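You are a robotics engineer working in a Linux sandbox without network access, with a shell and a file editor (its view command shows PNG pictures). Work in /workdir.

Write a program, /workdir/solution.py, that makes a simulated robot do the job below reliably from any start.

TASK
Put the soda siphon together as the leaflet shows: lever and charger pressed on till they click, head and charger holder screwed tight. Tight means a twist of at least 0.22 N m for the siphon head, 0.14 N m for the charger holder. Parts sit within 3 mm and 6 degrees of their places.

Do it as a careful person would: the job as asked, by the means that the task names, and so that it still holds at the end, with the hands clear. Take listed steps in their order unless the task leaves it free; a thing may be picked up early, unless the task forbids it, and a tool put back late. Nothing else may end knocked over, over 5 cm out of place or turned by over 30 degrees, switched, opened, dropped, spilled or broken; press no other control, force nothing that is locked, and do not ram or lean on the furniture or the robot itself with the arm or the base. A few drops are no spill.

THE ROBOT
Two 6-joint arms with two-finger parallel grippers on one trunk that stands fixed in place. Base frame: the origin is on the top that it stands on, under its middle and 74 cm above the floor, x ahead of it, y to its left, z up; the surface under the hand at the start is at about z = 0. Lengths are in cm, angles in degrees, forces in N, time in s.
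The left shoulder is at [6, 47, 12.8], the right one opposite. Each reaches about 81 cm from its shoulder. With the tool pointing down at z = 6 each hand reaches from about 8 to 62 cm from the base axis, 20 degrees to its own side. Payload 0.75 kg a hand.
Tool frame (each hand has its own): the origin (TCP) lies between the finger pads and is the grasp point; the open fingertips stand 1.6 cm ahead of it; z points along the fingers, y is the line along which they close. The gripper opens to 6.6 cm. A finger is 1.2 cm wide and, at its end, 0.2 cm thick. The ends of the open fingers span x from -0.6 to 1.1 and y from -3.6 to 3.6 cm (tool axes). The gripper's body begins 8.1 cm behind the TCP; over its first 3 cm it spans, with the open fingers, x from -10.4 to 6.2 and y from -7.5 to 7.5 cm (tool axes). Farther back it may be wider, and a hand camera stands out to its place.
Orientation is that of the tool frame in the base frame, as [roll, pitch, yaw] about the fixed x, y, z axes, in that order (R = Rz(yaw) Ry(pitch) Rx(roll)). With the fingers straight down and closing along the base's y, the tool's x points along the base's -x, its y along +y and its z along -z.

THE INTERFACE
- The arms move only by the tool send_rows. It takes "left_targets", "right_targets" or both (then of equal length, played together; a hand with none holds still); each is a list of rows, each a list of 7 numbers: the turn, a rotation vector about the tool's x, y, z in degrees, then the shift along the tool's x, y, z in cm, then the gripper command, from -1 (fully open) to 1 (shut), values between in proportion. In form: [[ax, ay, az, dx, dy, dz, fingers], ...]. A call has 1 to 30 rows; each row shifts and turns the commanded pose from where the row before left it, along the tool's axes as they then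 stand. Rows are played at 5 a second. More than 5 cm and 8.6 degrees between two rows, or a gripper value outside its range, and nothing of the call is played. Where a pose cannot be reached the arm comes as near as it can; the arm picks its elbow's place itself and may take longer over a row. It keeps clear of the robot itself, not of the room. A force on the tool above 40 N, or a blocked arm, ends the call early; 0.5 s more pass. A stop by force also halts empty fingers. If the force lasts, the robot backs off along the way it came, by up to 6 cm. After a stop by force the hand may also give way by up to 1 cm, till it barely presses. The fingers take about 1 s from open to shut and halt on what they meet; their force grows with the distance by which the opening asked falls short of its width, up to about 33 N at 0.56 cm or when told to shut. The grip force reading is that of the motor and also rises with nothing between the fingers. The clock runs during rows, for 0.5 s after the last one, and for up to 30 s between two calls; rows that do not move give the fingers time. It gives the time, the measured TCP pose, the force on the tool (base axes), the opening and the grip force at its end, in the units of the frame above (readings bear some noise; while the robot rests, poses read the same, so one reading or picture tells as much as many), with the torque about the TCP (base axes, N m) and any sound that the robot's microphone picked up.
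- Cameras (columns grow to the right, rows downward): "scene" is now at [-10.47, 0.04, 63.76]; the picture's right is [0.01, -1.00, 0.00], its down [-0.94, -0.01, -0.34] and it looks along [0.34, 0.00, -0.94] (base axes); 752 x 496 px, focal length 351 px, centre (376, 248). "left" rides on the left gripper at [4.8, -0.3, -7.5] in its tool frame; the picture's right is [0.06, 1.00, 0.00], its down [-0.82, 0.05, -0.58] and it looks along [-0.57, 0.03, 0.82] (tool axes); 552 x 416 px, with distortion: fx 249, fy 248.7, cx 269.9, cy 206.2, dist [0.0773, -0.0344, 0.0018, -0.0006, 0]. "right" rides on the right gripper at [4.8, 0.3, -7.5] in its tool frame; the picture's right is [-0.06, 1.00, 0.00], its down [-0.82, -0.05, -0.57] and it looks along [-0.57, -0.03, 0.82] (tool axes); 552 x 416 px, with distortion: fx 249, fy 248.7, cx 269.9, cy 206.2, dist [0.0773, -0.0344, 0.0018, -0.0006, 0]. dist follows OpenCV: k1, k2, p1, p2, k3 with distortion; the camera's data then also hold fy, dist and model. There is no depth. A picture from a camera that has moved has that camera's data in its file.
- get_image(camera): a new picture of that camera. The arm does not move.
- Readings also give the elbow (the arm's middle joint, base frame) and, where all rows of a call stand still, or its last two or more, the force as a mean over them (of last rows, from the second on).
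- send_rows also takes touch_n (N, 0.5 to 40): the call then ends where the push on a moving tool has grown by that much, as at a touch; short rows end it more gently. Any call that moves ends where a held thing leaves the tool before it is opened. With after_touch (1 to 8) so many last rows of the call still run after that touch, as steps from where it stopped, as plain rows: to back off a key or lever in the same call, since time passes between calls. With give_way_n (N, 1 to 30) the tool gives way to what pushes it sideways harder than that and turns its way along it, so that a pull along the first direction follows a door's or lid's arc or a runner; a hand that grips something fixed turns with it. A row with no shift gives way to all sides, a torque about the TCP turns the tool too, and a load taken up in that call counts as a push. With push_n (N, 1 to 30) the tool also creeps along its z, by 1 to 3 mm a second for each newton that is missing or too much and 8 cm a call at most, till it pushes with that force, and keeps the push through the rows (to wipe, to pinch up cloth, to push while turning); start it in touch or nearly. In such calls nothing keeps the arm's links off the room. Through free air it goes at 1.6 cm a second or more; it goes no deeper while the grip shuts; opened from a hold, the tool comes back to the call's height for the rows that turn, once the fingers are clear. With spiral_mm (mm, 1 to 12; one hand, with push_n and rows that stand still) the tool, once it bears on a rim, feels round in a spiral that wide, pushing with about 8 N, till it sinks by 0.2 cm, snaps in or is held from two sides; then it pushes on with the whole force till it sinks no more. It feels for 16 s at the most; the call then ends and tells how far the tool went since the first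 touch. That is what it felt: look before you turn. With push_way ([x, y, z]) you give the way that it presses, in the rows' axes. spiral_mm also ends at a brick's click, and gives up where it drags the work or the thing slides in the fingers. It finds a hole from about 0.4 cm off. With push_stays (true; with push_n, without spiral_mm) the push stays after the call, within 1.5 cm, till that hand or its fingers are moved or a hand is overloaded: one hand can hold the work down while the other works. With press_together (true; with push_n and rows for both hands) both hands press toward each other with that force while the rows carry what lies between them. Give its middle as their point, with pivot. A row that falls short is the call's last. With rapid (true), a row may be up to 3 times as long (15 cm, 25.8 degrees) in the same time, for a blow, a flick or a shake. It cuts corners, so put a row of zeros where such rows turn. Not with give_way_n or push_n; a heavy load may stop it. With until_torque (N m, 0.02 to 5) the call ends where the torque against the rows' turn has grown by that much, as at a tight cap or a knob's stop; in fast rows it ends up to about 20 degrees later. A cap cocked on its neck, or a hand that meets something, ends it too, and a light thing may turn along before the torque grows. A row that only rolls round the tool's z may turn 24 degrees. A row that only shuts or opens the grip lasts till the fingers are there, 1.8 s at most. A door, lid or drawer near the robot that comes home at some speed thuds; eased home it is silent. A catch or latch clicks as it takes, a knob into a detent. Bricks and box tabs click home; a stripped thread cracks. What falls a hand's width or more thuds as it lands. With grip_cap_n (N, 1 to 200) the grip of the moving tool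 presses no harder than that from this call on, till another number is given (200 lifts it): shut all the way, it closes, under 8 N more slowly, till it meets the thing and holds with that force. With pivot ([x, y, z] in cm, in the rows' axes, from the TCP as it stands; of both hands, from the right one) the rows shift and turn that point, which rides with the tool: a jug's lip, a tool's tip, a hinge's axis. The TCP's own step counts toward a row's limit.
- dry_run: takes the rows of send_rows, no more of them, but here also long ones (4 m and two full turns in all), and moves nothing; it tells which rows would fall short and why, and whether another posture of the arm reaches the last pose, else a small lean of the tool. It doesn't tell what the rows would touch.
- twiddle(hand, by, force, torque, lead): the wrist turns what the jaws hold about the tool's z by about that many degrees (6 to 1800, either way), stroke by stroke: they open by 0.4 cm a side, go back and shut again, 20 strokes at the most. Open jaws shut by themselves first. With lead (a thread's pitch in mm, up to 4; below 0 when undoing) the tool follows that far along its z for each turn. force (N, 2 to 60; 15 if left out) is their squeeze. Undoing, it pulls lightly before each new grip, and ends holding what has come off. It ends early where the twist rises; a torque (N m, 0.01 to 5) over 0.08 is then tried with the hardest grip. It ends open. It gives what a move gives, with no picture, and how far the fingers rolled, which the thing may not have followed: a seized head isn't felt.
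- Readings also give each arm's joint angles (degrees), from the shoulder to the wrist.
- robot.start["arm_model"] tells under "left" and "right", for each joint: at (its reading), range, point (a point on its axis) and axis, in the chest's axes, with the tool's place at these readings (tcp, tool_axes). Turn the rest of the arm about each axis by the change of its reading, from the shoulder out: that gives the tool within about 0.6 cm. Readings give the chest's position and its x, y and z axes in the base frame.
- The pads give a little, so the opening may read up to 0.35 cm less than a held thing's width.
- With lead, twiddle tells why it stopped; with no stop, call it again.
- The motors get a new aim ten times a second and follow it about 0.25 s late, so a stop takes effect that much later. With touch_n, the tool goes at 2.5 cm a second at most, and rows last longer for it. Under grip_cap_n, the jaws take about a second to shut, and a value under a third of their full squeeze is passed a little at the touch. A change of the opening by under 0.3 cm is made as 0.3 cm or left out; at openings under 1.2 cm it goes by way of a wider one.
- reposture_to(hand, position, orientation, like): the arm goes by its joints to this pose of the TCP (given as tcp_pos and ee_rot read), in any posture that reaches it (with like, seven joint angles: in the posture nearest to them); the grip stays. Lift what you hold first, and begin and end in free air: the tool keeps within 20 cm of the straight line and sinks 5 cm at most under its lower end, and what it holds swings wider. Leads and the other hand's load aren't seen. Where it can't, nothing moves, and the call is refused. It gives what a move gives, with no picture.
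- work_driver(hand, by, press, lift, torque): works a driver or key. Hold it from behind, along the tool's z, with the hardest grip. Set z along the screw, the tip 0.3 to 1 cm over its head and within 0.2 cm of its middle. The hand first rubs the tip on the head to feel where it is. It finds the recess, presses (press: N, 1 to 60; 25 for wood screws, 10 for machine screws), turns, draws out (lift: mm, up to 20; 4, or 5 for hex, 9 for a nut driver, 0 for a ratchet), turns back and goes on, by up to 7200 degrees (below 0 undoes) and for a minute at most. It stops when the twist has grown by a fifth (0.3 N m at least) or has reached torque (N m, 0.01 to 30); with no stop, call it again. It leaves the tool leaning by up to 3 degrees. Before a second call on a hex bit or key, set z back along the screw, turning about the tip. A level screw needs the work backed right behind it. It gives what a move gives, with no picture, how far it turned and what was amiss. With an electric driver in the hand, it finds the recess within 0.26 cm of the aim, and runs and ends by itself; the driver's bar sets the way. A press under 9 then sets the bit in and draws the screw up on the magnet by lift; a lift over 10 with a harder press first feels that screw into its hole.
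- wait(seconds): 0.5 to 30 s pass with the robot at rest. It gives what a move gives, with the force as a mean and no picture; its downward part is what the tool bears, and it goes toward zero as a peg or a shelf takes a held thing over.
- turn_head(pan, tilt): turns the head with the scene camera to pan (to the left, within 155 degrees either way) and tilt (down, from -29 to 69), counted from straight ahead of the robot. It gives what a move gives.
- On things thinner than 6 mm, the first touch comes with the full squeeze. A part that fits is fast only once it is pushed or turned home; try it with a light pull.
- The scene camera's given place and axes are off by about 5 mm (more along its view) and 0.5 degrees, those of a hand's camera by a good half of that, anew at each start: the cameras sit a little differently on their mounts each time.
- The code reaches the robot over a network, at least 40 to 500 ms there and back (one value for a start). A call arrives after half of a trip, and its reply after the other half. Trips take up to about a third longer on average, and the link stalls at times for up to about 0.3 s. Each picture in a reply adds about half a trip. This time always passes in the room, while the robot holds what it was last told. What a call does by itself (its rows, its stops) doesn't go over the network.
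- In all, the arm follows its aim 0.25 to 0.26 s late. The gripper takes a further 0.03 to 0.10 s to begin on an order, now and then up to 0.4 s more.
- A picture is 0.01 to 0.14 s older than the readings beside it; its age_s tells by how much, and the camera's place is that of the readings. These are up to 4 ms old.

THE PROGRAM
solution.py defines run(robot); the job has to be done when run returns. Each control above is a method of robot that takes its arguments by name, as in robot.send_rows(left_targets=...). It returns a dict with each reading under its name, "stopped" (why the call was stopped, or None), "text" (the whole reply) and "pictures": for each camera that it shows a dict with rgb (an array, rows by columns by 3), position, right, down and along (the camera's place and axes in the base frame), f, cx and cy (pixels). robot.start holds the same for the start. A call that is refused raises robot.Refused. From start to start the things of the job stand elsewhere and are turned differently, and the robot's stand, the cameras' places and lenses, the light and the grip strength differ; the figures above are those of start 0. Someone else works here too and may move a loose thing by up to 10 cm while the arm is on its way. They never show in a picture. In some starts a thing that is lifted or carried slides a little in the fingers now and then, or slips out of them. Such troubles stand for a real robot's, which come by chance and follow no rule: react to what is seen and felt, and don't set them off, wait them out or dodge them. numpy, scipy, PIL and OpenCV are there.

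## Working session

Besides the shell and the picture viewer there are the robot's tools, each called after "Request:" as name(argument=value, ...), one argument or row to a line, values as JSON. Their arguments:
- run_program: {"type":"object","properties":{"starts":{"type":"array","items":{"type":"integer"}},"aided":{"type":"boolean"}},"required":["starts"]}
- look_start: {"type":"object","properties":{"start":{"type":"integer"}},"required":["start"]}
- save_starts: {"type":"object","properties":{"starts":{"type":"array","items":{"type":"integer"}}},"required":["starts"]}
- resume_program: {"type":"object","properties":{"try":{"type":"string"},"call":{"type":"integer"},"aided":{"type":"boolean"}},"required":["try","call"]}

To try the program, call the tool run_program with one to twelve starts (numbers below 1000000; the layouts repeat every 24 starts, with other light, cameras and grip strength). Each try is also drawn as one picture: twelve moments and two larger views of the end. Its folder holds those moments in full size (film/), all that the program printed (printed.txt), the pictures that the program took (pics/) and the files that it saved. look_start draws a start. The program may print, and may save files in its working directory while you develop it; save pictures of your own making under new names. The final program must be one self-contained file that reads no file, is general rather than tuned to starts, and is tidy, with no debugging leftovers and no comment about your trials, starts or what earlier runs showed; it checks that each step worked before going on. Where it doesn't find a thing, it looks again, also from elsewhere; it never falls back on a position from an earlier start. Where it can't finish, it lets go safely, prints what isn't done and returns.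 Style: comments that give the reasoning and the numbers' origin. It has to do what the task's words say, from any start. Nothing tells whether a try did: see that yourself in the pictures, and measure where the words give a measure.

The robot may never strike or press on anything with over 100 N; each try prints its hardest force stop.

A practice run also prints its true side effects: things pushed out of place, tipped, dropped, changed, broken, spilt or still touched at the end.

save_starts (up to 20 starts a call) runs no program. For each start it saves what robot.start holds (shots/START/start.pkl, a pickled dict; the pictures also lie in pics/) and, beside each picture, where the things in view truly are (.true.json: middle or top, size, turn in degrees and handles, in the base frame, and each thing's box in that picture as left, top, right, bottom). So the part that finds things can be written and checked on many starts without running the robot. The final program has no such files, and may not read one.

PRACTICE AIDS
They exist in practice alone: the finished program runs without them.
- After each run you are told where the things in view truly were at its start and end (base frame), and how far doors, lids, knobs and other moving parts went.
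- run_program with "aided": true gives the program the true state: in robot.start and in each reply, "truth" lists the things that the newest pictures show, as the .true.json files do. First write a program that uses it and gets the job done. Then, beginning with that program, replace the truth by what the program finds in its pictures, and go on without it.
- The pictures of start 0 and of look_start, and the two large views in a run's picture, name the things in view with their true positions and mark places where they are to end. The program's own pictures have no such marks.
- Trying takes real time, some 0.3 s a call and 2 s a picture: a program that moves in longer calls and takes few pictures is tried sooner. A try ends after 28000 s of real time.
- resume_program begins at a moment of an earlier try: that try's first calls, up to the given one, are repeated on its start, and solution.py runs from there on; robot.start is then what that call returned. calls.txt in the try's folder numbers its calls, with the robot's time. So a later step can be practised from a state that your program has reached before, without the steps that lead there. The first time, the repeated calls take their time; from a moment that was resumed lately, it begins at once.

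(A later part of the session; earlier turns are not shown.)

```bash
cd /workdir; cat src/k_hand.py; cat src/n_job.py; cat src/g_find.py
```

```text
# ---------------------------------------------------------------- taking and putting

# A way to take a part: its cost, the arm, the grip, the part's pose in the tool's frame, and the joint angles before it.
Plan = namedtuple("Plan", "cost arm grip load start")
RELAY = 9.0   # the cost of setting a part down on the way and taking it anew; a plain transfer costs about 2 in all


class Handler(Cell):
    def around(self, name, things):
        """All but this thing and what rides on it."""
        return without(things, name, *self.fitted * (name == "bottle"))

    def picks(self, name, things, arms, aside=False):
        """The ways to take the part, cheapest first: to put it on, or just to set it aside. Each new attempt at a step
        shuffles them more."""
        spare, found = SPARE.get(name, []) * aside, []
        for rank, grip in enumerate([GRIPS[name]] + spare):
            tools, awkward = grasps(name, things[name], grip, (0, -15, 15) if spare else (0,), self.attempts)
            loads = inv(tools) @ things[name]
            for arm in arms:
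                starts, costs = postures(arm, from_behind(tools), self.around(name, things),
                                         opening=grip.width + SLACK, load=None, near=["table"])
                costs += awkward + bool(rank) if aside else liking(name, loads)
                costs += 0.5 * self.attempts * arm.random.random(len(costs))
                found += [Plan(costs[k], arm, grip, loads[k], starts[k]) for k in np.nonzero(costs < np.inf)[0]]
        return sorted(found, key=lambda pick: pick.cost)

    def places(self, arm, name, grip, load, target, things):
        """Joint angles and costs for bringing the part, held like this, straight down onto each of the target's goals."""
        goals, rise = target
        return postures(arm, from_above(goals @ inv(load), rise, 0.7), self.around(name, things), 0.2,
                        opening=grip.width + 0.8, load=(name, load), near=ORDER[:ORDER.index(name)])

    def plan(self, name, picks, target, things, known=None):
        """The cheapest of the picks, counting what it costs to put the part on the target with it; known keeps such
        costs for the next call."""
        best, known = Plan(np.inf, None, None, None, None), {} if known is None else known
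        for pick in picks:
            if pick.cost + 0.5 < best.cost:
                load = squared(pick.grip, pick.load)
                key = pick.arm.hand, pick.grip.point, *load[:3, :3].round(1).ravel()
                if key not in known:
                    known[key] = self.places(pick.arm, name, pick.grip, load, target, things)[1].min()
                if pick.cost + known[key] < best.cost:
                    best = pick._replace(cost=pick.cost + known[key])
        return best

    def take(self, name, plan):
        grip, arm, views = plan.grip, plan.arm, []
        note("take", name, plan.cost, arm.hand, plan.start, plan.load[:3, 2], grip.point)
        arm.opening = grip.width + SLACK
        arm.travel(plan.start, self.things)
        for back in (2.2, 0.9):
            views.append(self.look(arm))
            for some in (views[-1:], views)[:len(views)]:   # first the new view alone: the part may just have been moved
                self.confirm(name, some)
            arm.slide(self.things[name] @ inv(plan.load) @ pose(-back * Z), free=True)
        if not arm.reaches(self.things[name] @ inv(plan.load), 0.35):
            raise Setback(f"the fingers met something on their way round the {name}")
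        load = squared(grip, inv(arm.tool) @ self.things[name])
        arm.grip(0, grip_cap_n=grip.force)
        note("grip", name, arm.width, arm.reply[arm.hand + "_grasp_force"])
        if not holds(arm, grip.width):
            self.missing[name] = self.things[name]
            raise Setback(f"the fingers missed the {name}")
        arm.load, arm.grasp, arm.glimpses, self.things = (name, load), grip, [load], self.around(name, self.things)
        self.get_clear(arm, Z, 2)
        if name != "bottle":
            self.in_hand(arm)   # over the bare table its edges show best
        return arm

    def in_hand(self, arm):
        """A new view, from which is measured how the part sits in the fingers. All views since it was taken are fitted
        together, as each has another background. It may also have slid or swung between the pads; that is believed if
        a wide search in the new view fits clearly better."""
        name, view = arm.load[0], self.look(arm)
        shape, frame = SHAPES[name], view.tool @ pose((PAD_X, 0, TIP - arm.grasp.depth))
        before, *views = arm.glimpses
        views = [imagined(old, view.tool) for old in views[-3:]] + [copy.copy(view)]
        T, share = fit(shape, view.tool @ before, views, (0.15, 0.04, 0.2, 0.7, 2, 0.7), frame=frame)
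        stayed, slid = (fit(shape, T, [view], spread_, frame=frame) for spread_ in ([0.01] * 6, (0.5, 0.05, 0.5, 1, 12, 1)))
        note("in hand", name, share, stayed[1], slid[1], gap(inv(frame) @ view.tool @ arm.load[1], inv(frame) @ T), gap(inv(frame) @ T, inv(frame) @ slid[0]))
        if slid[1] > max(stayed[1] + 0.15, 0.5):
            (T, share), before, views = slid, inv(view.tool) @ slid[0], views[-1:]
        show(view, name, T)
        arm.glimpses = [before] + views
        if share > SURE:
            arm.load = name, inv(view.tool) @ T
        view.held = [(shape, view.tool @ arm.load[1])]
        return view

    def release(self, arm, T, spare):
        """Open the fingers by spare, leaving the part at pose T, and draw back."""
        name, arm.load = arm.load[0], None
        self.update(name, T)
        arm.push(0 * Z, hold=0)
        arm.grip(arm.grasp.width + spare, grip_cap_n=200)
        self.get_clear(arm, -arm.tool[:3, 2], 5)

    def carry(self, arm, target):
        """Bring the held part over the best of the target's goals, and tell which that is."""
        name, load = arm.load
        starts, costs = self.places(arm, name, arm.grasp, load, target, self.things)
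        k = (costs + 0.03 * norm((starts - arm.q) * PACE, axis=1)).argmin()
        if costs[k] == np.inf:
            raise Setback(f"the {name} cannot be put there the way it is held")
        arm.travel(starts[k], self.things)
        return target[0][k]

    def on_spots(self, name, poses):
        """These poses on the table as a target; a round part that lies may also be rolled over."""
        return spins(poses, 180 if name in ("charger", "holder") else 360).reshape(-1, 4, 4), 3

    def put(self, arm, target):
        """Set the held part down."""
        name, goal = arm.load[0], self.carry(arm, target)
        if self.mark(name) == name:
            self.in_hand(arm)
        if arm.approach(pose(-0.1 * Z) @ goal @ inv(arm.load[1]), -Z, 0.9, force=2) > 0.9:
            raise Setback(f"the {name} does not come down to the table")
        self.release(arm, goal, 1.6)
        self.confirm(name, [self.look(arm)])
        self.park(arm)

    def set_down(self, arm):
        """Free the hand: the dip tube goes back into its block, any other part onto a free spot close by."""
        name = arm.load[0]
        if name == "dip tube" and "block" in self.things:
            return self.put(arm, (spins(self.things["block"] @ RESTS[name][0]), 4.5))
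        spots, room = self.free_spots(name)
        spots = best_apart(spots, np.minimum(room, 5) - 0.2 * norm(spots - arm.tool[:3, 3], axis=1), 10, 4)
        self.put(arm, self.on_spots(name, laid_out(name, spots, 30)))

    def relay(self, name, arms, direct):
        """Set the part down where one of these arms can take it better, if that costs less than direct; tell whether it
        did."""
        spots, room = self.free_spots(name)
        middle = 12 * X + 0.3 * np.mean([shoulder(arm.hand) for arm in arms], 0) * Y
        spots = best_apart(spots, np.minimum(room, 5) - 0.15 * norm(spots - middle, axis=1), 20, 4.5)
        poses = laid_out(name, spots, 30).reshape(-1, 12 if name in ("neck tube", "gasket") else 1, 4, 4)
        seat, known, onward, best = on_seat(name, self.things), {}, [], None
        for T in poses:
            things = {**self.things, name: T[0]}
            onward.append(self.plan(name, self.picks(name, things, arms), seat, things, known).cost + RELAY - 4)
        picks = self.picks(name, self.things, self.free_arms(), aside=True)
        for k in np.argsort(onward)[:60]:
            if picks and onward[k] + picks[0].cost + 0.5 < direct:
                target = self.on_spots(name, poses[k])
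                plan = self.plan(name, picks[:150], target, self.things)
                if onward[k] + plan.cost < direct:
                    direct, best = onward[k] + plan.cost, (plan, target)
        if best:
            note("relay", name, direct, best[1][0][0, :3, 3])
            self.put(self.take(name, best[0]), best[1])
        return bool(best)


# ---------------------------------------------------------------- the job

ATTEMPTS = 7   # at one step


class Job(Fastener):
    def steps_left(self):
        self.listen()
        for name in STEPS:
            if name not in self.fitted:
                yield self.place, name
            if name in TOPS and name not in self.fast:
                yield self.screw if TOPS[name].twist else self.press, name

    def recover(self, keep):
        """Get clear after a setback. A part that is still in the fingers may be kept for the next attempt."""
        for arm in self.arms:
            if arm is self.steadying:
                continue
            if arm.load:
                arm.grip(0)
                if not holds(arm, arm.grasp.width):
                    self.missing[arm.load[0]], arm.load = arm.tool @ arm.load[1], None
            if arm.clearance(arm.q[None], self.things)[0] < 1.4:
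                if arm.load:
                    self.get_clear(arm, Z, 2)
                else:
                    arm.push(0 * Z, rows=4, hold=0)
                    arm.grip(min(arm.width + 1.2, OPEN) if arm.opening < arm.width - 0.3 else arm.opening, grip_cap_n=200)
                    self.get_clear(arm, -arm.tool[:3, 2], 5)
            if arm.load and (not keep or arm.load[0] == "bottle"):
                self.set_down(arm)
            # Where a tall thing has gone is not known, so the way is over the top of it.
            self.park(arm, floor=TALLEST * any(name in self.missing for name in ("bottle", "block", "dip tube")))

    def assemble(self):
        """Always do the first step that is still open; what has failed is thus tried again."""
        trouble, fewest = False, np.inf
        while True:
            left = len(list(self.steps_left()))
            self.attempts, fewest = (self.attempts + 1) * (left >= fewest), min(left, fewest)
            if self.attempts >= ATTEMPTS:
                return
            try:
                if trouble:
                    self.recover(keep=self.attempts % 2 == 1)
                trouble = False
                if not left:
                    self.let_go()
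                self.review()
                steps = list(self.steps_left())
                if not steps:
                    return self.let_go()
                save(self, f"{left}_{self.attempts}")
                note("STEP", steps[0][0].__name__, steps[0][1], self.arms[0].reply["time"])
                steps[0][0](steps[0][1])
            except (Setback, self.robot.Refused) as setback:
                print("Setback:", setback)
                note("SETBACK", setback)
                trouble = True

    def finish(self):
        """Leave the hands empty and clear, and tell what is not done."""
        for action in (lambda: self.recover(keep=False), self.let_go):
            try:
                action()
            except (Setback, self.robot.Refused) as setback:
                print("Setback:", setback)
        left = [f"{action.__name__} the {name}" for action, name in self.steps_left()]
        print("Not done: " + ", ".join(left) if left else "The siphon is put together.")


def run(robot):
    job = Job(robot)
    try:
        job.survey()
        job.assemble()
    except (Setback, robot.Refused) as setback:
        print("Setback:", setback)
    job.finish()


# ---------------------------------------------------------------- finding parts

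def ring(radius, z, x=0.0):
    return [(x + a, b, z) for a, b in hoop(radius, 4)]


def rod(a, b, count=4):
    return list(np.linspace(a, b, count))


# Points of each part that show the same paint from whichever side it is seen.
MARKS = {
    "bottle": {"teal": ring(1.5, 3) + ring(1.5, 7) + ring(2, 12)},
    "block": {"birch": [(x, y, 3) for x in (-8.5, -3, 3, 8.5) for y in (-2.6, 2.6)]},
    "dip tube": {"grey": ring(0.8, 13.9), "pale": rod((0, 0, 5), (0, 0, 11))},
    "head": {"gold": ring(0.75, 4.6, SOCKET), "white": ring(1, 4.5), "black": [(0, -3, 3.45), (0, -4.2, 3.3), (0, -5, 2.1)]},
    "holder": {"black": ring(0.8, 0.8) + ring(0.8, 3.5) + ring(0.8, 6.2)},
    "charger": {"gold": rod((0, 0, 0.4), (0, 0, 1.5), 2) + ring(0.5, 3) + ring(0.5, 5.8)},
    "lever": {"black": ring(0.5, 0.8) + rod((0.4, 1.5, 1.35), (0.4, 4.8, 0.4), 3) + rod((-0.4, 1.5, 1.35), (-0.4, 4.8, 0.4), 3)},
    "neck tube": {"white": ring(1.1, 4.8), "pale": ring(0.6, 0.8) + ring(0.6, 2.5)},
    "gasket": {"red": ring(1, 0.6)},
}
ROUND = ("bottle", "flank", "neck tube", "dip tube", "gasket", "charger", "holder")


def resting(name, *turned):
    """The part's pose when it lies on the table, so turned, with its middle over the origin."""
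    R = rot(turned or (0, 0, 0))
    return pose(-(R @ SHAPES[name].centre) * (1, 1, 0) - (SHAPES[name].quads @ R[2]).min() * Z, R)


# How each part may lie: first as it is laid out, then as it may end up after a fall.
RESTS = {name: [resting(name)] for name in MARKS}
RESTS["dip tube"] = [pose(0.6 * Z), resting("dip tube", 0, 85.8, 0)]
RESTS["neck tube"] += [resting("neck tube", 0, 85.3, 0), resting("neck tube", 0, 180, 0)]
RESTS["charger"] = [resting("charger", 0, 90, 0)]
RESTS["holder"] = [resting("holder", 0, 90, 0), resting("holder"), resting("holder", 0, 180, 0)]


GRID = np.mgrid[-30:46:0.6, -54:54:0.6, 0:1].transpose(1, 2, 3, 0)[:, :, 0]


def agreement(views, paint, height):
    """A map of the table: the mean amount of this paint at this height, over the views that see the spot."""
    points, total, count = GRID.reshape(-1, 3) + height * Z, 0, 0.3
    for view in views:
        if round(height) not in view.maps:
            view.maps[round(height)] = view.sees(points)
        seen = view.maps[round(height)]
        total, count = total + seen * view.amount(paint, view.project(points)), count + seen
    return (total / count).reshape(GRID.shape[:2])


def search(name, rest, views, things):
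    """Likely poses of the part on the table: where the views agree on its paint, then where on all its marks."""
    marks = [(paint, apply(rest, np.array(points, float)), 1 / len(MARKS[name])) for paint, points in MARKS[name].items()]
    paint, anchor = marks[0][0], marks[0][1].mean(0)
    around = np.c_[hoop(1.3, 12).clip(-1, 1) * (np.ptp(apply(rest, HULL[name]), axis=0)[:2] / 2 + 1), [anchor[2]] * 12]
    marks.append((paint, around, -1))
    grid = GRID + anchor[2] * Z
    taken = distance(STAND + [s for thing in things.items() if thing[0] not in (name, "block") for s in placed(*thing)], grid)
    votes, size = agreement(views, paint, anchor[2]), 3 if name in ("block", "bottle") else 1
    votes = cv2.GaussianBlur(votes, (0, 0), size) - cv2.GaussianBlur(votes, (0, 0), 4 * size)
    votes *= ramp(cv2.GaussianBlur(agreement(views, "wood", 0), (0, 0), 9), 0.15, 0.4) * (taken > 0.9)
    peaks = np.argwhere((votes == cv2.dilate(votes, np.ones((7, 7)))) & (votes > 0.05))
    turns = np.arange(0, 360, 360 if name in ROUND and abs(rest[2, 2]) > 0.9 else 10)
    shifts = np.mgrid[-1:1:13j, -1:1:13j, 0:1].reshape(3, -1).T * np.clip(np.ptp(marks[0][1][:, :2]) / 2, 1.2, 4)
    found = []
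    for peak in peaks[np.argsort(-votes[tuple(peaks.T)])][:10]:
        spot = grid[tuple(peak)]
        T = pose((spot + shifts)[:, None], spin(Z, turns * 1.0)) @ pose(-anchor)
        near = [view for view in views if view.sees(spot[None])[0]]
        merit = sum(weight * view.amount(paint, view.project(apply(T, points))).mean(-1)
                    for view in near for paint, points, weight in marks) / (len(near) + 0.3)
        if near:
            # The marks hardly tell a part's two ends apart, so the best of the opposite turns is tried too.
            first = merit.max(0).argmax()
            for k in {first, np.where(abs(wrap(turns - turns[first])) > 120, merit.max(0), -1).argmax()}:
                found.append((merit[:, k].max(), T[merit[:, k].argmax(), k] @ rest))
    return [T for merit, T in sorted(found, key=lambda pair: -pair[0])[:5] if merit > 0.2]


def ribs_first(T, views):
    """Whether the holder's ribs are at the end where pose T has its opening. They run on past its middle, so the
    stripes there are those of the ribbed end."""
    around, z = np.meshgrid(np.radians(np.arange(0, 360, 7.5)), np.r_[1.7:2.4:6j, 3.2:3.8:6j, 4.6:5.3:6j])
    normals = np.stack([np.cos(around), np.sin(around), 0 * z], -1)
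    points, unlike = apply(T, 1.33 * normals + z[..., None] * Z), np.zeros(2)
    for view in views:
        facing = (normals @ T[:3, :3].T * unit(view.eye - points)).sum(-1) > 0.6
        seen = (facing & view.sees(points.reshape(-1, 3)).reshape(z.shape)).all(0)
        grey = np.log(sample(view.rgb, view.project(points)).mean(-1) + 10).reshape(3, 6, -1).mean(1)
        stripes = np.roll(grey, 1, 1) - np.roll(grey, -1, 1)
        unlike += (abs(stripes[::2] - stripes[1]) * seen).sum(1) / norm(view.eye - T[:3, 3]) ** 2
    return unlike[0] < unlike[1]


def nearest(name, T, views):
    """The six closest of the views that show the part at this pose."""
    points = apply(T, HULL[name])
    return sorted((view for view in views if view.sees(points).mean() > 0.15),
                  key=lambda view: norm(view.eye - points.mean(0)))[:6]


def on_table(name, T, views, things, shift=0.5):
    """Fit a part that is known to be level, as it is on the table or on the bottle."""
    yaw = 6 if name not in ROUND or abs(T[2, 2]) < 0.9 else 0.01
    others = [thing for thing in things.items() if thing[0] != name]
    return fit(SHAPES[name], T, nearest(name, T, views), (shift, shift, 0.1, 0.01, 0.01, yaw), others,
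               pose(apply(T, SHAPES[name].centre)))


def find(name, views, things):
    best = None, 0.0
    for rest in RESTS[name]:
        for T in search(name, rest, views, things):
            T, share = on_table(name, T, views, things)
            if share > best[1] and distance(STAND, apply(T, HULL[name])).min() > -0.5:
                best = T, share
        if best[1] > 0.45:
            break
    if name == "holder" and best[1] and abs(best[0][2, 2]) < 0.5 and ribs_first(best[0], views):
        best = on_table(name, best[0] @ pose(7 * Z, rot(180 * X)), views, things, 0.2)
    return best
```

```bash
cd /workdir; cat src/f_view.py; cat src/b_shape.py; sed -n 1,60p src/i_grasp.py
```

```text
# ---------------------------------------------------------------- pictures

def ramp(value, zero, one):
    return np.clip((value - zero) / (one - zero), 0, 1)


def sample(image, pixels):
    pixels = pixels.astype(np.float32)
    flat = pixels.reshape(-1, 2)
    flat = np.r_[flat, np.zeros((-len(flat) % 256, 2), np.float32)].reshape(-1, 256, 2)
    if not flat.size:
        return np.zeros(pixels.shape[:-1] + image.shape[2:], np.float32)
    out = cv2.remap(image, flat, None, cv2.INTER_LINEAR, borderMode=cv2.BORDER_REPLICATE)
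    return out.reshape((-1,) + image.shape[2:])[:pixels.size // 2].reshape(pixels.shape[:-1] + image.shape[2:])


def given_pose(picture):
    axes = Rotation.from_matrix(np.array([picture["right"], picture["down"], picture["along"]]).T)
    return pose(picture["position"], axes.as_matrix())


class View:
    """A picture with its lens, its place (camera), and what of the robot was in the way when it was taken."""

    def __init__(self, picture, arms=(), arm=None):
        self.rgb, self.given, self.arm = picture["rgb"], given_pose(picture), arm
        self.camera = self.given
        self.focal = np.array([picture["f"], picture.get("fy", picture["f"])])
        self.centre = np.array([picture["cx"], picture["cy"]]) - 0.5   # counted from the first pixel's middle
        self.lens = np.array(picture.get("dist", np.zeros(5)), float)
        self.tool = self.fingers = self.wood = None
        self.maps, self.held = {}, []   # held: shape and pose of a part in the fingers, which hides what is behind it
        if arm:
            # The camera's given place is a fresh reading of the arm.
            self.q = arm.q = refine(arm.q, self.camera @ inv(arm.mount), arm.hand)
            self.fingers = Shape(*(finger_shape(arm.width, side, 0.12) for side in (1, -1)), grain=9)
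            self.locate()
        self.spheres = np.concatenate([np.zeros((0, 4))] + [a.spheres()[len(HAND) * (a is arm):] for a in arms]
                                      + [a.finger_spheres() for a in arms if a is not arm])

    def locate(self):
        self.tool, self.camera = self.arm.links(self.q)[6], self.arm.camera(self.q)

    @property
    def eye(self):
        return self.camera[:3, 3]

    def project(self, points):
        local = (points - self.eye) @ self.camera[:3, :3]
        x, y = np.moveaxis(local[..., :2] / np.maximum(local[..., 2:], 0.01), -1, 0)
        k1, k2, p1, p2, k3 = self.lens
        rr = np.minimum(x * x + y * y, 2.6)  # the lens model holds only inside the picture
        radial = 1 + rr * (k1 + rr * (k2 + rr * k3))
        bent = [x * radial + 2 * p1 * x * y + p2 * (rr + 2 * x * x), y * radial + p1 * (rr + 2 * y * y) + 2 * p2 * x * y]
        return np.stack(bent, -1) * self.focal + self.centre

    def bearings(self, pixels):
        """Unit rays through these pixels, in the camera's axes."""
        flat = ((pixels - self.centre) / self.focal).reshape(-1, 1, 2)
        flat = cv2.undistortPointsIter(flat, np.eye(3), self.lens, None, None, (3, 30, 1e-9)).reshape(-1, 2)
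        return unit(np.c_[flat, np.ones(len(flat))])

    def sees(self, points, things=()):
        """Which points are in the picture, and hidden neither by the robot nor by things (name, pose)."""
        pixels = self.project(points)
        seen = ((pixels > 3) & (pixels < np.array(self.rgb.shape[1::-1]) - 4)).all(1)
        seen &= (points - self.eye) @ self.camera[:3, 2] > 1
        seen[seen] = ~blocked(STAND, self.spheres, self.eye, points[seen])
        screens = [(SHAPES[name], T) for name, T in things] + self.held + [(self.fingers, self.tool)] * bool(self.arm)
        for shape, T in screens:
            local, eye = apply(inv(T), points), apply(inv(T), self.eye)
            near = seen & (norm(np.cross(unit(local - eye), shape.centre - eye), axis=1) < shape.radius)
            if near.any():
                seen[near] = ~shape.hides(eye, local[near])
        return seen

    def table_colours(self):
        """Colours from the middle of the table, which is mostly bare wood."""
        points = np.mgrid[2:23, -32:33, 0:1].reshape(3, -1).T * 1.0
        return sample(self.rgb, self.project(points[self.sees(points)]))

    def paint(self, name):
        """How much each pixel looks like this paint (0 to 255). Colours are taken as log ratios to the bare wood,
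        which cancels the camera's brightness and cast: a neutral surface has warm = -0.28 and yellow = -0.44."""
        if name not in self.maps:
            r, g, b = np.log((self.rgb + np.float32(8)) / (self.wood + 8).astype(np.float32)).transpose(2, 0, 1)
            light, warm, yellow = g, r - g, g - b
            neutral = -warm - yellow
            self.maps[name] = np.uint8(255 * {
                "black": lambda: np.maximum(ramp((r + g) / 2, -0.6, -1.25) * ramp(abs(warm), 0.9, 0.6),
                                            0.8 / 255 * self.paint("grey")),  # its sheen
                "red": lambda: ramp(warm, 0.25, 0.7),
                "teal": lambda: ramp(warm, -0.4, -0.9),
                "gold": lambda: ramp(yellow - 2 * warm, 0.12, 0.5) * ramp(yellow, -0.05, 0.15) * ramp(light, -1.2, -0.6),
                "white": lambda: ramp(neutral, 0.25, 0.6) * ramp(light, -0.5, 0.0) * ramp(warm, -0.9, -0.6),
                "paper": lambda: ramp(neutral, 0.2, 0.45) * ramp(light, -0.4, 0.0),
                "pale": lambda: ramp(neutral, 0.1, 0.45) * ramp(light, -1.0, -0.5) * ramp(warm, -0.75, -0.45),
                "grey": lambda: ramp(neutral, 0.35, 0.8) * ramp(light, 0.15, -0.15) * ramp(light, -1.5, -1.0)
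                * ramp(warm, -0.9, -0.6),
                "birch": lambda: ramp(light - warm, 0.05, 0.3) * ramp(neutral, 0.5, 0.35) * ramp(yellow, 0.35, 0.2),
                "wood": lambda: ramp(abs(warm), 0.16, 0.08) * ramp(abs(yellow - 0.08), 0.3, 0.2) * ramp(light, -0.9, -0.6),
            }[name]())
        return self.maps[name]

    def amount(self, name, pixels):
        """How much of this paint there is at these pixels (0 to 1)."""
        return sample(self.paint(name), pixels) / np.float32(255)

    def outline(self, shape, T, things=()):
        """The shape's visible edges at pose T: points, pixels, outward normals, lengths in pixels, and paints."""
        mid, run, out, inner, outer = shape.outline(apply(inv(T), self.eye))
        flip = inner == "any"
        paints, out = np.where(flip, outer, inner), np.where(flip[:, None], -out, out)
        points = apply(T, mid)
        keep = (paints != "") & (paints != "any")
        keep[keep] = self.sees(points[keep], things)
        points, pixels = points[keep], self.project(points[keep])
        along = self.project(points + 0.1 * run[keep] @ T[:3, :3].T) - pixels
        normals = unit(along[:, ::-1] * (1, -1))
        normals *= np.sign((normals * (self.project(points + 0.02 * out[keep] @ T[:3, :3].T) - pixels)).sum(1))[:, None]
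        return points, pixels, normals, np.minimum(10 * norm(along, axis=1), 6), paints[keep]

    def contrast(self, pixels, normals, paints, depth=1.5):
        """How much more of its paint lies just inside each edge than just outside (pixels: edges, ..., 2)."""
        out = np.zeros(pixels.shape[:-1])
        step = depth * normals.reshape((-1,) + (1,) * (pixels.ndim - 2) + (2,))
        for name in set(paints):
            k = paints == name
            out[k] = self.amount(name, pixels[k] - step[k]) - self.amount(name, pixels[k] + step[k])
        return out

    def edges(self, pixels, normals, paints, reach):
        """Along each normal: how far off the likeliest true edge is, in pixels, and how sure that is (0 to 1)."""
        offsets = np.arange(-np.ceil(reach) - 1, np.ceil(reach) + 1.1, 0.5)
        line = pixels[:, None] + offsets[:, None] * normals[:, None]
        colours = sample(cv2.GaussianBlur(self.rgb.astype(np.float32), (0, 0), 0.6), line)
        slope = norm(colours[:, 2:] - colours[:, :-2], axis=2)
        before, here, after, offsets = slope[:, :-2], slope[:, 1:-1], slope[:, 2:], offsets[2:-2]
        sure = ramp(self.contrast(line[:, 2:-2], normals, paints), 0.03, 0.4) * ramp(here, 2, 9)
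        merit = sure * np.sqrt(here) * (here >= before) * (here > after) * np.exp(-(offsets / reach) ** 2)
        i, k = np.arange(len(pixels)), merit.argmax(1)
        bulge = (before - after)[i, k] / np.minimum((before - 2 * here + after)[i, k], -1e-6)
        return offsets[k] + 0.25 * np.clip(bulge, -1, 1), sure[i, k] * (merit[i, k] > 0)


def imagined(view, tool):
    """The view's outlook if the tool were at that pose."""
    other, step = copy.copy(view), tool @ inv(view.tool)
    other.tool, other.camera, other.held = tool, step @ view.camera, [(shape, step @ T) for shape, T in view.held]
    return other


TRIALS = np.r_[np.zeros((1, 6)), np.random.default_rng(0).normal(size=(1500, 6))]


def fit(shape, start, views, spread_, things=(), frame=None):
    """The pose near start at which the shape's edges lie on those in the pictures, and the share that does.
    spread_ is how far it may have shifted and turned, along and about the axes of frame."""
    frame = pose(start[:3, 3]) if frame is None else frame
    pivot, axes, spread_ = frame[:3, 3], frame[:3, :3], np.array(spread_, float)
    x, found, total = np.zeros(6), 0.0, 0.0

    def moved():
        return frame @ pose(x[:3], rot(x[3:])) @ inv(frame) @ start

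    def outlines():
        """Each view's edges, and how their pixels move with x."""
        for view in views:
            points, pixels, normals, length, paints = view.outline(shape, moved(), things)
            if len(points) > 3:
                slope = np.stack([view.project(points + 0.01 * a) - pixels for a in np.eye(3)], -1) * 100
                lever = (points - pivot - axes @ x[:3])[:, None]
                flow = np.concatenate([slope @ axes, np.radians(np.cross(lever, slope) @ axes)], -1)
                yield view, pixels, normals, length, paints, flow

    for scale in (1, 0.3):  # first by trial, since the nearest edge need not be the right one
        steps = (scale * spread_ * TRIALS).astype(np.float32)
        merit = -0.5 * (((x + steps) / spread_) ** 2).sum(1)
        for view, pixels, normals, length, paints, flow in outlines():
            k = slice(None, None, len(pixels) // 50 + 1)
            tried = pixels[k, None] + steps @ flow[k].transpose(0, 2, 1)
            merit += 0.6 * k.step * length[k] @ view.contrast(tried, normals[k], paints[k], 1 + scale)
        x = x + steps[merit.argmax()]
    for span in (4, 2.5, 1.5, 1.5):
        H, pull, found, total = np.diag(spread_ ** -2), -x / spread_ ** 2, 0.0, 0.0
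        for view, pixels, normals, length, paints, flow in outlines():
            off, sure = view.edges(pixels, normals, paints, span)
            J = np.einsum("ni,nij->nj", normals, flow)
            weight = length * sure / (1 + (2 * off / span) ** 2) / span ** 2
            H += J.T @ (J * weight[:, None])
            pull += J.T @ (weight * off)
            found += (length * sure * ramp(abs(off), 1.6, 0.6)).sum()
            total += length.sum()
        x = x + np.linalg.solve(H, pull)
    return moved(), found / (total + 15)


def on_leaflet(across, up):
    return np.array([(x, 0.5 * s, 0.866 * s) for x in across for s in up])


def find_leaflet(view):
    """The leaflet's pose: the one that covers the most paper and has bare wood before it and on both sides."""
    zones = [(on_leaflet(np.linspace(-20, 20, 9), (1, 4, 9, 16)), 2), (on_leaflet((-22.5, -24), (0, 3, 6, 9)), -1),
             (on_leaflet((22.5, 24), (0, 3, 6, 9)), -1), (on_leaflet(np.linspace(-21, 21, 12), (-1, -2)) * (1, 2, 0), -1)]
    paper = cv2.blur(view.paint("paper").astype(np.float32) - view.paint("wood"), (5, 5))

    def merits(grid):
        T, total = pose(grid * (1, 1, 0), spin(Z, grid[:, 2])), 0
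        for points, weight in zones:
            pixels = view.project(apply(T, points))
            total += weight * (sample(paper, pixels) * ((pixels > 0) & (pixels < paper.shape[::-1])).all(-1)).mean(1)
        return total

    def best(grid):
        return grid[np.concatenate([merits(part) for part in np.array_split(grid, 20)]).argmax()]

    grid = np.mgrid[-40:51:2, -40:41:2, -180:180:6].reshape(3, -1).T * 1.0
    grid = grid[(spin(Z, grid[:, 2])[:, :2, 1] * grid[:, :2]).sum(1) > 4]  # it faces the robot
    for step in (0.7, 0.25):
        grid = best(grid) + np.mgrid[-4:5, -4:5, -4:5].reshape(3, -1).T * (step, step, 2.5 * step)
    x, y, yaw = best(grid)
    return fit(SHAPES["leaflet"], pose((x, y, 0), rot(yaw * Z)), [view], (1, 1, 0.01, 0.1, 0.1, 2))


# ---------------------------------------------------------------- shapes

class Shape:
    """A surface made of skins, each a stack of rings with one paint for every band between two rings."""

    def __init__(self, *skins, grain=0.25):
        quads, paints, edges = [], [], []
        for rings, paint in skins:
            after = np.roll(rings, -1, axis=1)
            bands, sides = len(rings) - 1, rings.shape[1]
            face = len(paints) + np.arange(bands * sides).reshape(bands, sides)
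            quads += list(np.stack([rings[:-1], after[:-1], after[1:], rings[1:]], 2).reshape(-1, 4, 3))
            paints += list(np.repeat(paint.split() * (bands if " " not in paint else 1), sides))
            edges += zip(rings[1:-1].reshape(-1, 3), after[1:-1].reshape(-1, 3), face[1:].ravel(), face[:-1].ravel())
            edges += zip(rings[:-1].reshape(-1, 3), rings[1:].reshape(-1, 3),
                         np.roll(face, 1, axis=1).ravel(), face.ravel())
        self.quads, self.paint = np.array(quads), np.array(paints)
        self.normals = unit(np.cross(self.quads[:, 2] - self.quads[:, 0], self.quads[:, 3] - self.quads[:, 1]))
        # Every edge is cut into short pieces; each knows the faces to its left and to its right.
        a, b, left, right = map(np.array, zip(*edges))
        count = np.maximum(1, np.round(norm(b - a, axis=1) / grain)).astype(int)
        which = np.repeat(np.arange(len(a)), count)
        along = np.concatenate([(np.arange(n) + 0.5) / n for n in count])[:, None]
        self.mid = a[which] + along * (b - a)[which]
        self.run = ((b - a) / count[:, None])[which]
        self.left, self.right = left[which], right[which]
        corners = self.quads.reshape(-1, 3)
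        self.centre = (corners.min(0) + corners.max(0)) / 2
        self.radius = norm(corners - self.centre, axis=1).max()

    def facing(self, eye):
        return ((eye - self.quads[:, 0]) * self.normals).sum(1) > 0

    def hides(self, eye, points, slack=0.12):
        """Which points lie behind this shape as seen from eye (all in the shape's own frame)."""
        front = self.facing(eye)
        quads, rays = self.quads[front] - eye, points - eye
        inside = np.ones((len(rays), len(quads)), bool)
        for k in range(4):
            inside &= rays @ np.cross(quads[:, k], quads[:, (k + 1) % 4]).T <= 1e-9
        i, j = np.nonzero(inside)
        normals = self.normals[front][j]
        share = (quads[j, 0] * normals).sum(1) / np.minimum((rays[i] * normals).sum(1), -1e-9)
        hidden = np.zeros(len(rays), bool)
        hidden[i[(share > 0) & ((1 - share) * norm(rays[i], axis=1) > slack)]] = True
        return hidden

    def outline(self, eye):
        """The visible edge pieces: place, run, outward direction, paint inside and paint outside ("" if unknown)."""
        front = self.facing(eye)
        a, b = front[self.left], front[self.right]
        pick = np.nonzero((a != b) | (a & b & (self.paint[self.left] != self.paint[self.right])))[0]
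        mid, a, b = self.mid[pick], a[pick], b[pick]
        run = self.run[pick] * np.where(a, 1, -1)[:, None]
        out = unit(np.cross(run, eye - mid))
        inner = self.paint[np.where(a, self.left[pick], self.right[pick])]
        outer = np.where(a & b, self.paint[self.right[pick]], "")
        seen = ~self.hides(eye, mid + 0.02 * out * (outer == "")[:, None])
        return mid[seen], run[seen], out[seen], inner[seen], outer[seen]


def lathe(profile, paint, at=(0, 0, 0), sides=32):
    """A skin of revolution; the profile (radius, height) runs from the bottom outward, up, and inward."""
    r, z = np.array(profile, float).T[:, :, None]
    a = np.arange(sides) * 2 * np.pi / sides
    r = r * (1 + 0.33 * (np.pi / sides) ** 2)  # the polygon's mean radius is the circle's
    return np.stack([r * np.cos(a), r * np.sin(a), z + 0 * a], -1) + at, paint


def sweep(path, section, paint):
    """A skin with closed ends along a path in the y-z plane; section holds (along x, across) for its corners."""
    path = np.array(path, float)
    ways = unit(np.diff(path, axis=0))
    across = np.cross(unit(np.r_[ways[:1], ways[:-1] + ways[1:], ways[-1:]]), X)
    section = np.array(section, float)
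    rings = path[:, None] + section[:, :1] * X + section[:, 1:] * across[:, None]
    return np.r_[rings[:1] * 0 + path[0], rings, rings[:1] * 0 + path[-1]], paint


def oblong(a, b):
    return np.array([(1, -1), (1, 1), (-1, 1), (-1, -1)]) * (a / 2, b / 2)


def box(size, foot, paint):
    return sweep([foot, np.add(foot, size[2] * Z)], oblong(*size[:2]), paint)


def hoop(radius, sides=12):
    a = np.arange(sides) * 2 * np.pi / sides
    return radius * np.c_[np.cos(a), np.sin(a)]


# The parts as measured in close pictures, each upright as it is in the finished siphon, origin under its axis.
# Faces painted "any" mirror their surroundings or lie in shade; their edges are not looked for.
SOCKET = 3.42
BOTTLE = [(0, 0), (3.1, 0), (3.1, 0.9), (3, 0.9), (3, 11), (2.93, 11.95), (2.49, 13), (1.41, 13.55), (1.41, 15.4),
          (1.13, 15.4), (1.13, 12), (0, 12)]
SHAPES = {
    "bottle": Shape(lathe(BOTTLE, "any black any any any any any any white any any"), grain=0.3),
    # The same by its glossy flank, which is less exact, but shows whatever has been put on the neck.
    "flank": Shape(lathe(BOTTLE, "any black any teal teal teal teal any any any any"), grain=0.4),
    "neck tube": Shape(lathe([(0.74, 0), (1.02, 0), (1.02, 4.6), (1.4, 4.6), (1.4, 4.8), (0.74, 4.8), (0.74, 0)],
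                             "pale pale pale white white any")),
    "dip tube": Shape(lathe([(0, 0), (0.39, 0), (0.39, 13), (0.65, 13.75), (1.39, 13.75), (1.39, 13.95), (0.48, 13.95),
                             (0.48, 15.3), (0, 15.3)], "pale pale grey grey grey grey grey grey"), grain=0.4),
    "gasket": Shape(lathe([(0.56, 0), (1.34, 0), (1.34, 0.8), (0.56, 0.8), (0.56, 0)], "red")),
    "head": Shape(lathe([(0, 0), (2.05, 0), (2.05, 2.4), (1.82, 4.3), (1, 4.5), (0, 4.6)], "any any any white white"),
                  lathe([(0, 2.6), (1.15, 2.6), (1.15, 3.6), (0.94, 3.6), (0.94, 4.67), (0.54, 4.67), (0.54, 3.6),
                         (0, 3.6)], "any any any gold gold any any", SOCKET * X, 24),
                  box((1, 1.5, 1), (2.2, 0, 2.6), "any"), box((0.78, 0.78, 1.1), (0, 0, 4.4), "any"),
                  sweep([(0, -1.7, 3.46), (0, -4.15, 3.39), (0, -5.47, 1.33)], hoop(0.53), "black")),
    "lever": Shape(box((1.57, 1.57, 1.04), (0, 0, 0), "black"), box((1.55, 2.02, 0.6), (0, 0.25, 1.04), "black"),
                   sweep([(0, 1.1, 1.47), (0, 5.22, 0.28)], oblong(1.38, 0.44), "black")),
    "charger": Shape(lathe([(0, 0), (0.42, 0), (0.42, 1.05), (0.88, 2.06), (0.88, 6.05), (0.64, 6.35), (0, 6.5)],
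                           "gold", sides=24)),
    "holder": Shape(lathe([(0, 6), (1, 6), (1, 0), (1.31, 0), (1.35, 6.45), (1.14, 7), (0, 7)],
                          "black black black black black any", sides=24)),
    "block": Shape(box((19, 7, 3), (0, 0, 0), "any any birch"), grain=0.5),
    "leaflet": Shape(sweep([(0, 0, 0.1), (0, 15, 26.2)], oblong(42, 0.3), "paper"), grain=1.5),
}


# ---------------------------------------------------------------- steps and grasps

# The leaflet's steps in their order: the part that each one goes on, and its seat in that part's frame. Then, as
# heights above the seat: where the two first meet, where the part is let go, and the most at which it counts as put on.
Step = namedtuple("Step", "base seat entry rest most")
STEPS = {
    "neck tube": Step("bottle", (0, 0, 10.8), 4.6, 0.65, 1.1),
    "dip tube": Step("neck tube", (0, 0, -8.95), 13.75, 0.15, 0.55),
    "gasket": Step("dip tube", (0, 0, 13.95), 1.35, 0.2, 0.75),
    "head": Step("gasket", (0, 0, -1.6), 2.4, 0.72, 1.05),
    "lever": Step("head", (0, 0, 4.63), 0.87, 0.15, 0.55),
    "charger": Step("head", (SOCKET, 0, 3.6), 1.25, 0.6, 0.95),
    "holder": Step("charger", (0, 0, 0.25), 6.25, 0.7, 1.4),
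}
ORDER = ["table", "block", "bottle", *STEPS]

# Where the pads take each part and along which line they close (in its frame; None: any line across its axis), how
# far the tips reach past that point, the lowest they may go, the width there, and the squeeze (N). The tubes and the
# gasket are light and may give, so they are held gently. The head is held a little away from socket and spout.
Grip = namedtuple("Grip", "point across depth floor width force")
GRIPS = {
    "bottle": Grip((0, 0, 14.5), None, 0.7, 13.6, 2.95, 200),
    "neck tube": Grip((0, 0, 4.7), None, 0.5, 0, 2.8, 12),
    "dip tube": Grip((0, 0, 14.7), None, 0.8, 13.95, 0.96, 20),
    "gasket": Grip((0, 0, 0.45), None, 0.5, 0, 2.68, 8),
    "head": Grip((-0.14, 0.14, 2.2), unit(X + Y), 0.4, 0, 4.1, 200),
    "lever": Grip((0, 0, 0.8), X, 0.8, 0, 1.57, 200),
    "charger": Grip((0, 0, 3.5), None, 0.8, 0, 1.76, 200),
    "holder": Grip((0, 0, 4.6), None, 0.9, 0, 2.68, 200),
}
# To bring a part out of a tight spot, it may also be taken by its stem, its handle or an end.
SPARE = {
    "head": [Grip((0, 0, 5.1), across, 0.4, 4.6, 0.8, 200) for across in (X, Y)],
    "lever": [Grip((0, y, 1.79 - 0.29 * y), X, 0.5, 0, 1.38, 200) for y in (2.3, 3.8)],
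    "charger": [GRIPS["charger"]._replace(point=(0, 0, z)) for z in (2.6, 5.4)],
    "holder": [GRIPS["holder"]._replace(point=(0, 0, z)) for z in (1.5, 5.8)],
}
SLACK = 1.2   # the fingers come to a part this much wider than it is; it is found to within 0.2
BACK = 5.5    # from this far back along the fingers, the hand camera has a good view of what is to be taken


def holds(arm, width):
    """Whether the fingers are shut on something of this width; the pads give a little."""
    return abs(arm.width - width + 0.12) < 0.4


def spins(T, step=15):
    return T[..., None, :, :] @ pose(R=spin(Z, np.arange(0.0, 360, step)))


def seat_of(name, things):
    return things[STEPS[name].base] @ pose(STEPS[name].seat)


def on_seat(name, things):
    """Where the part may go, and from how high it comes down. Only the lever has a right way round."""
    return spins(seat_of(name, things), 360 if name == "lever" else 15), STEPS[name].entry + 2.5
```

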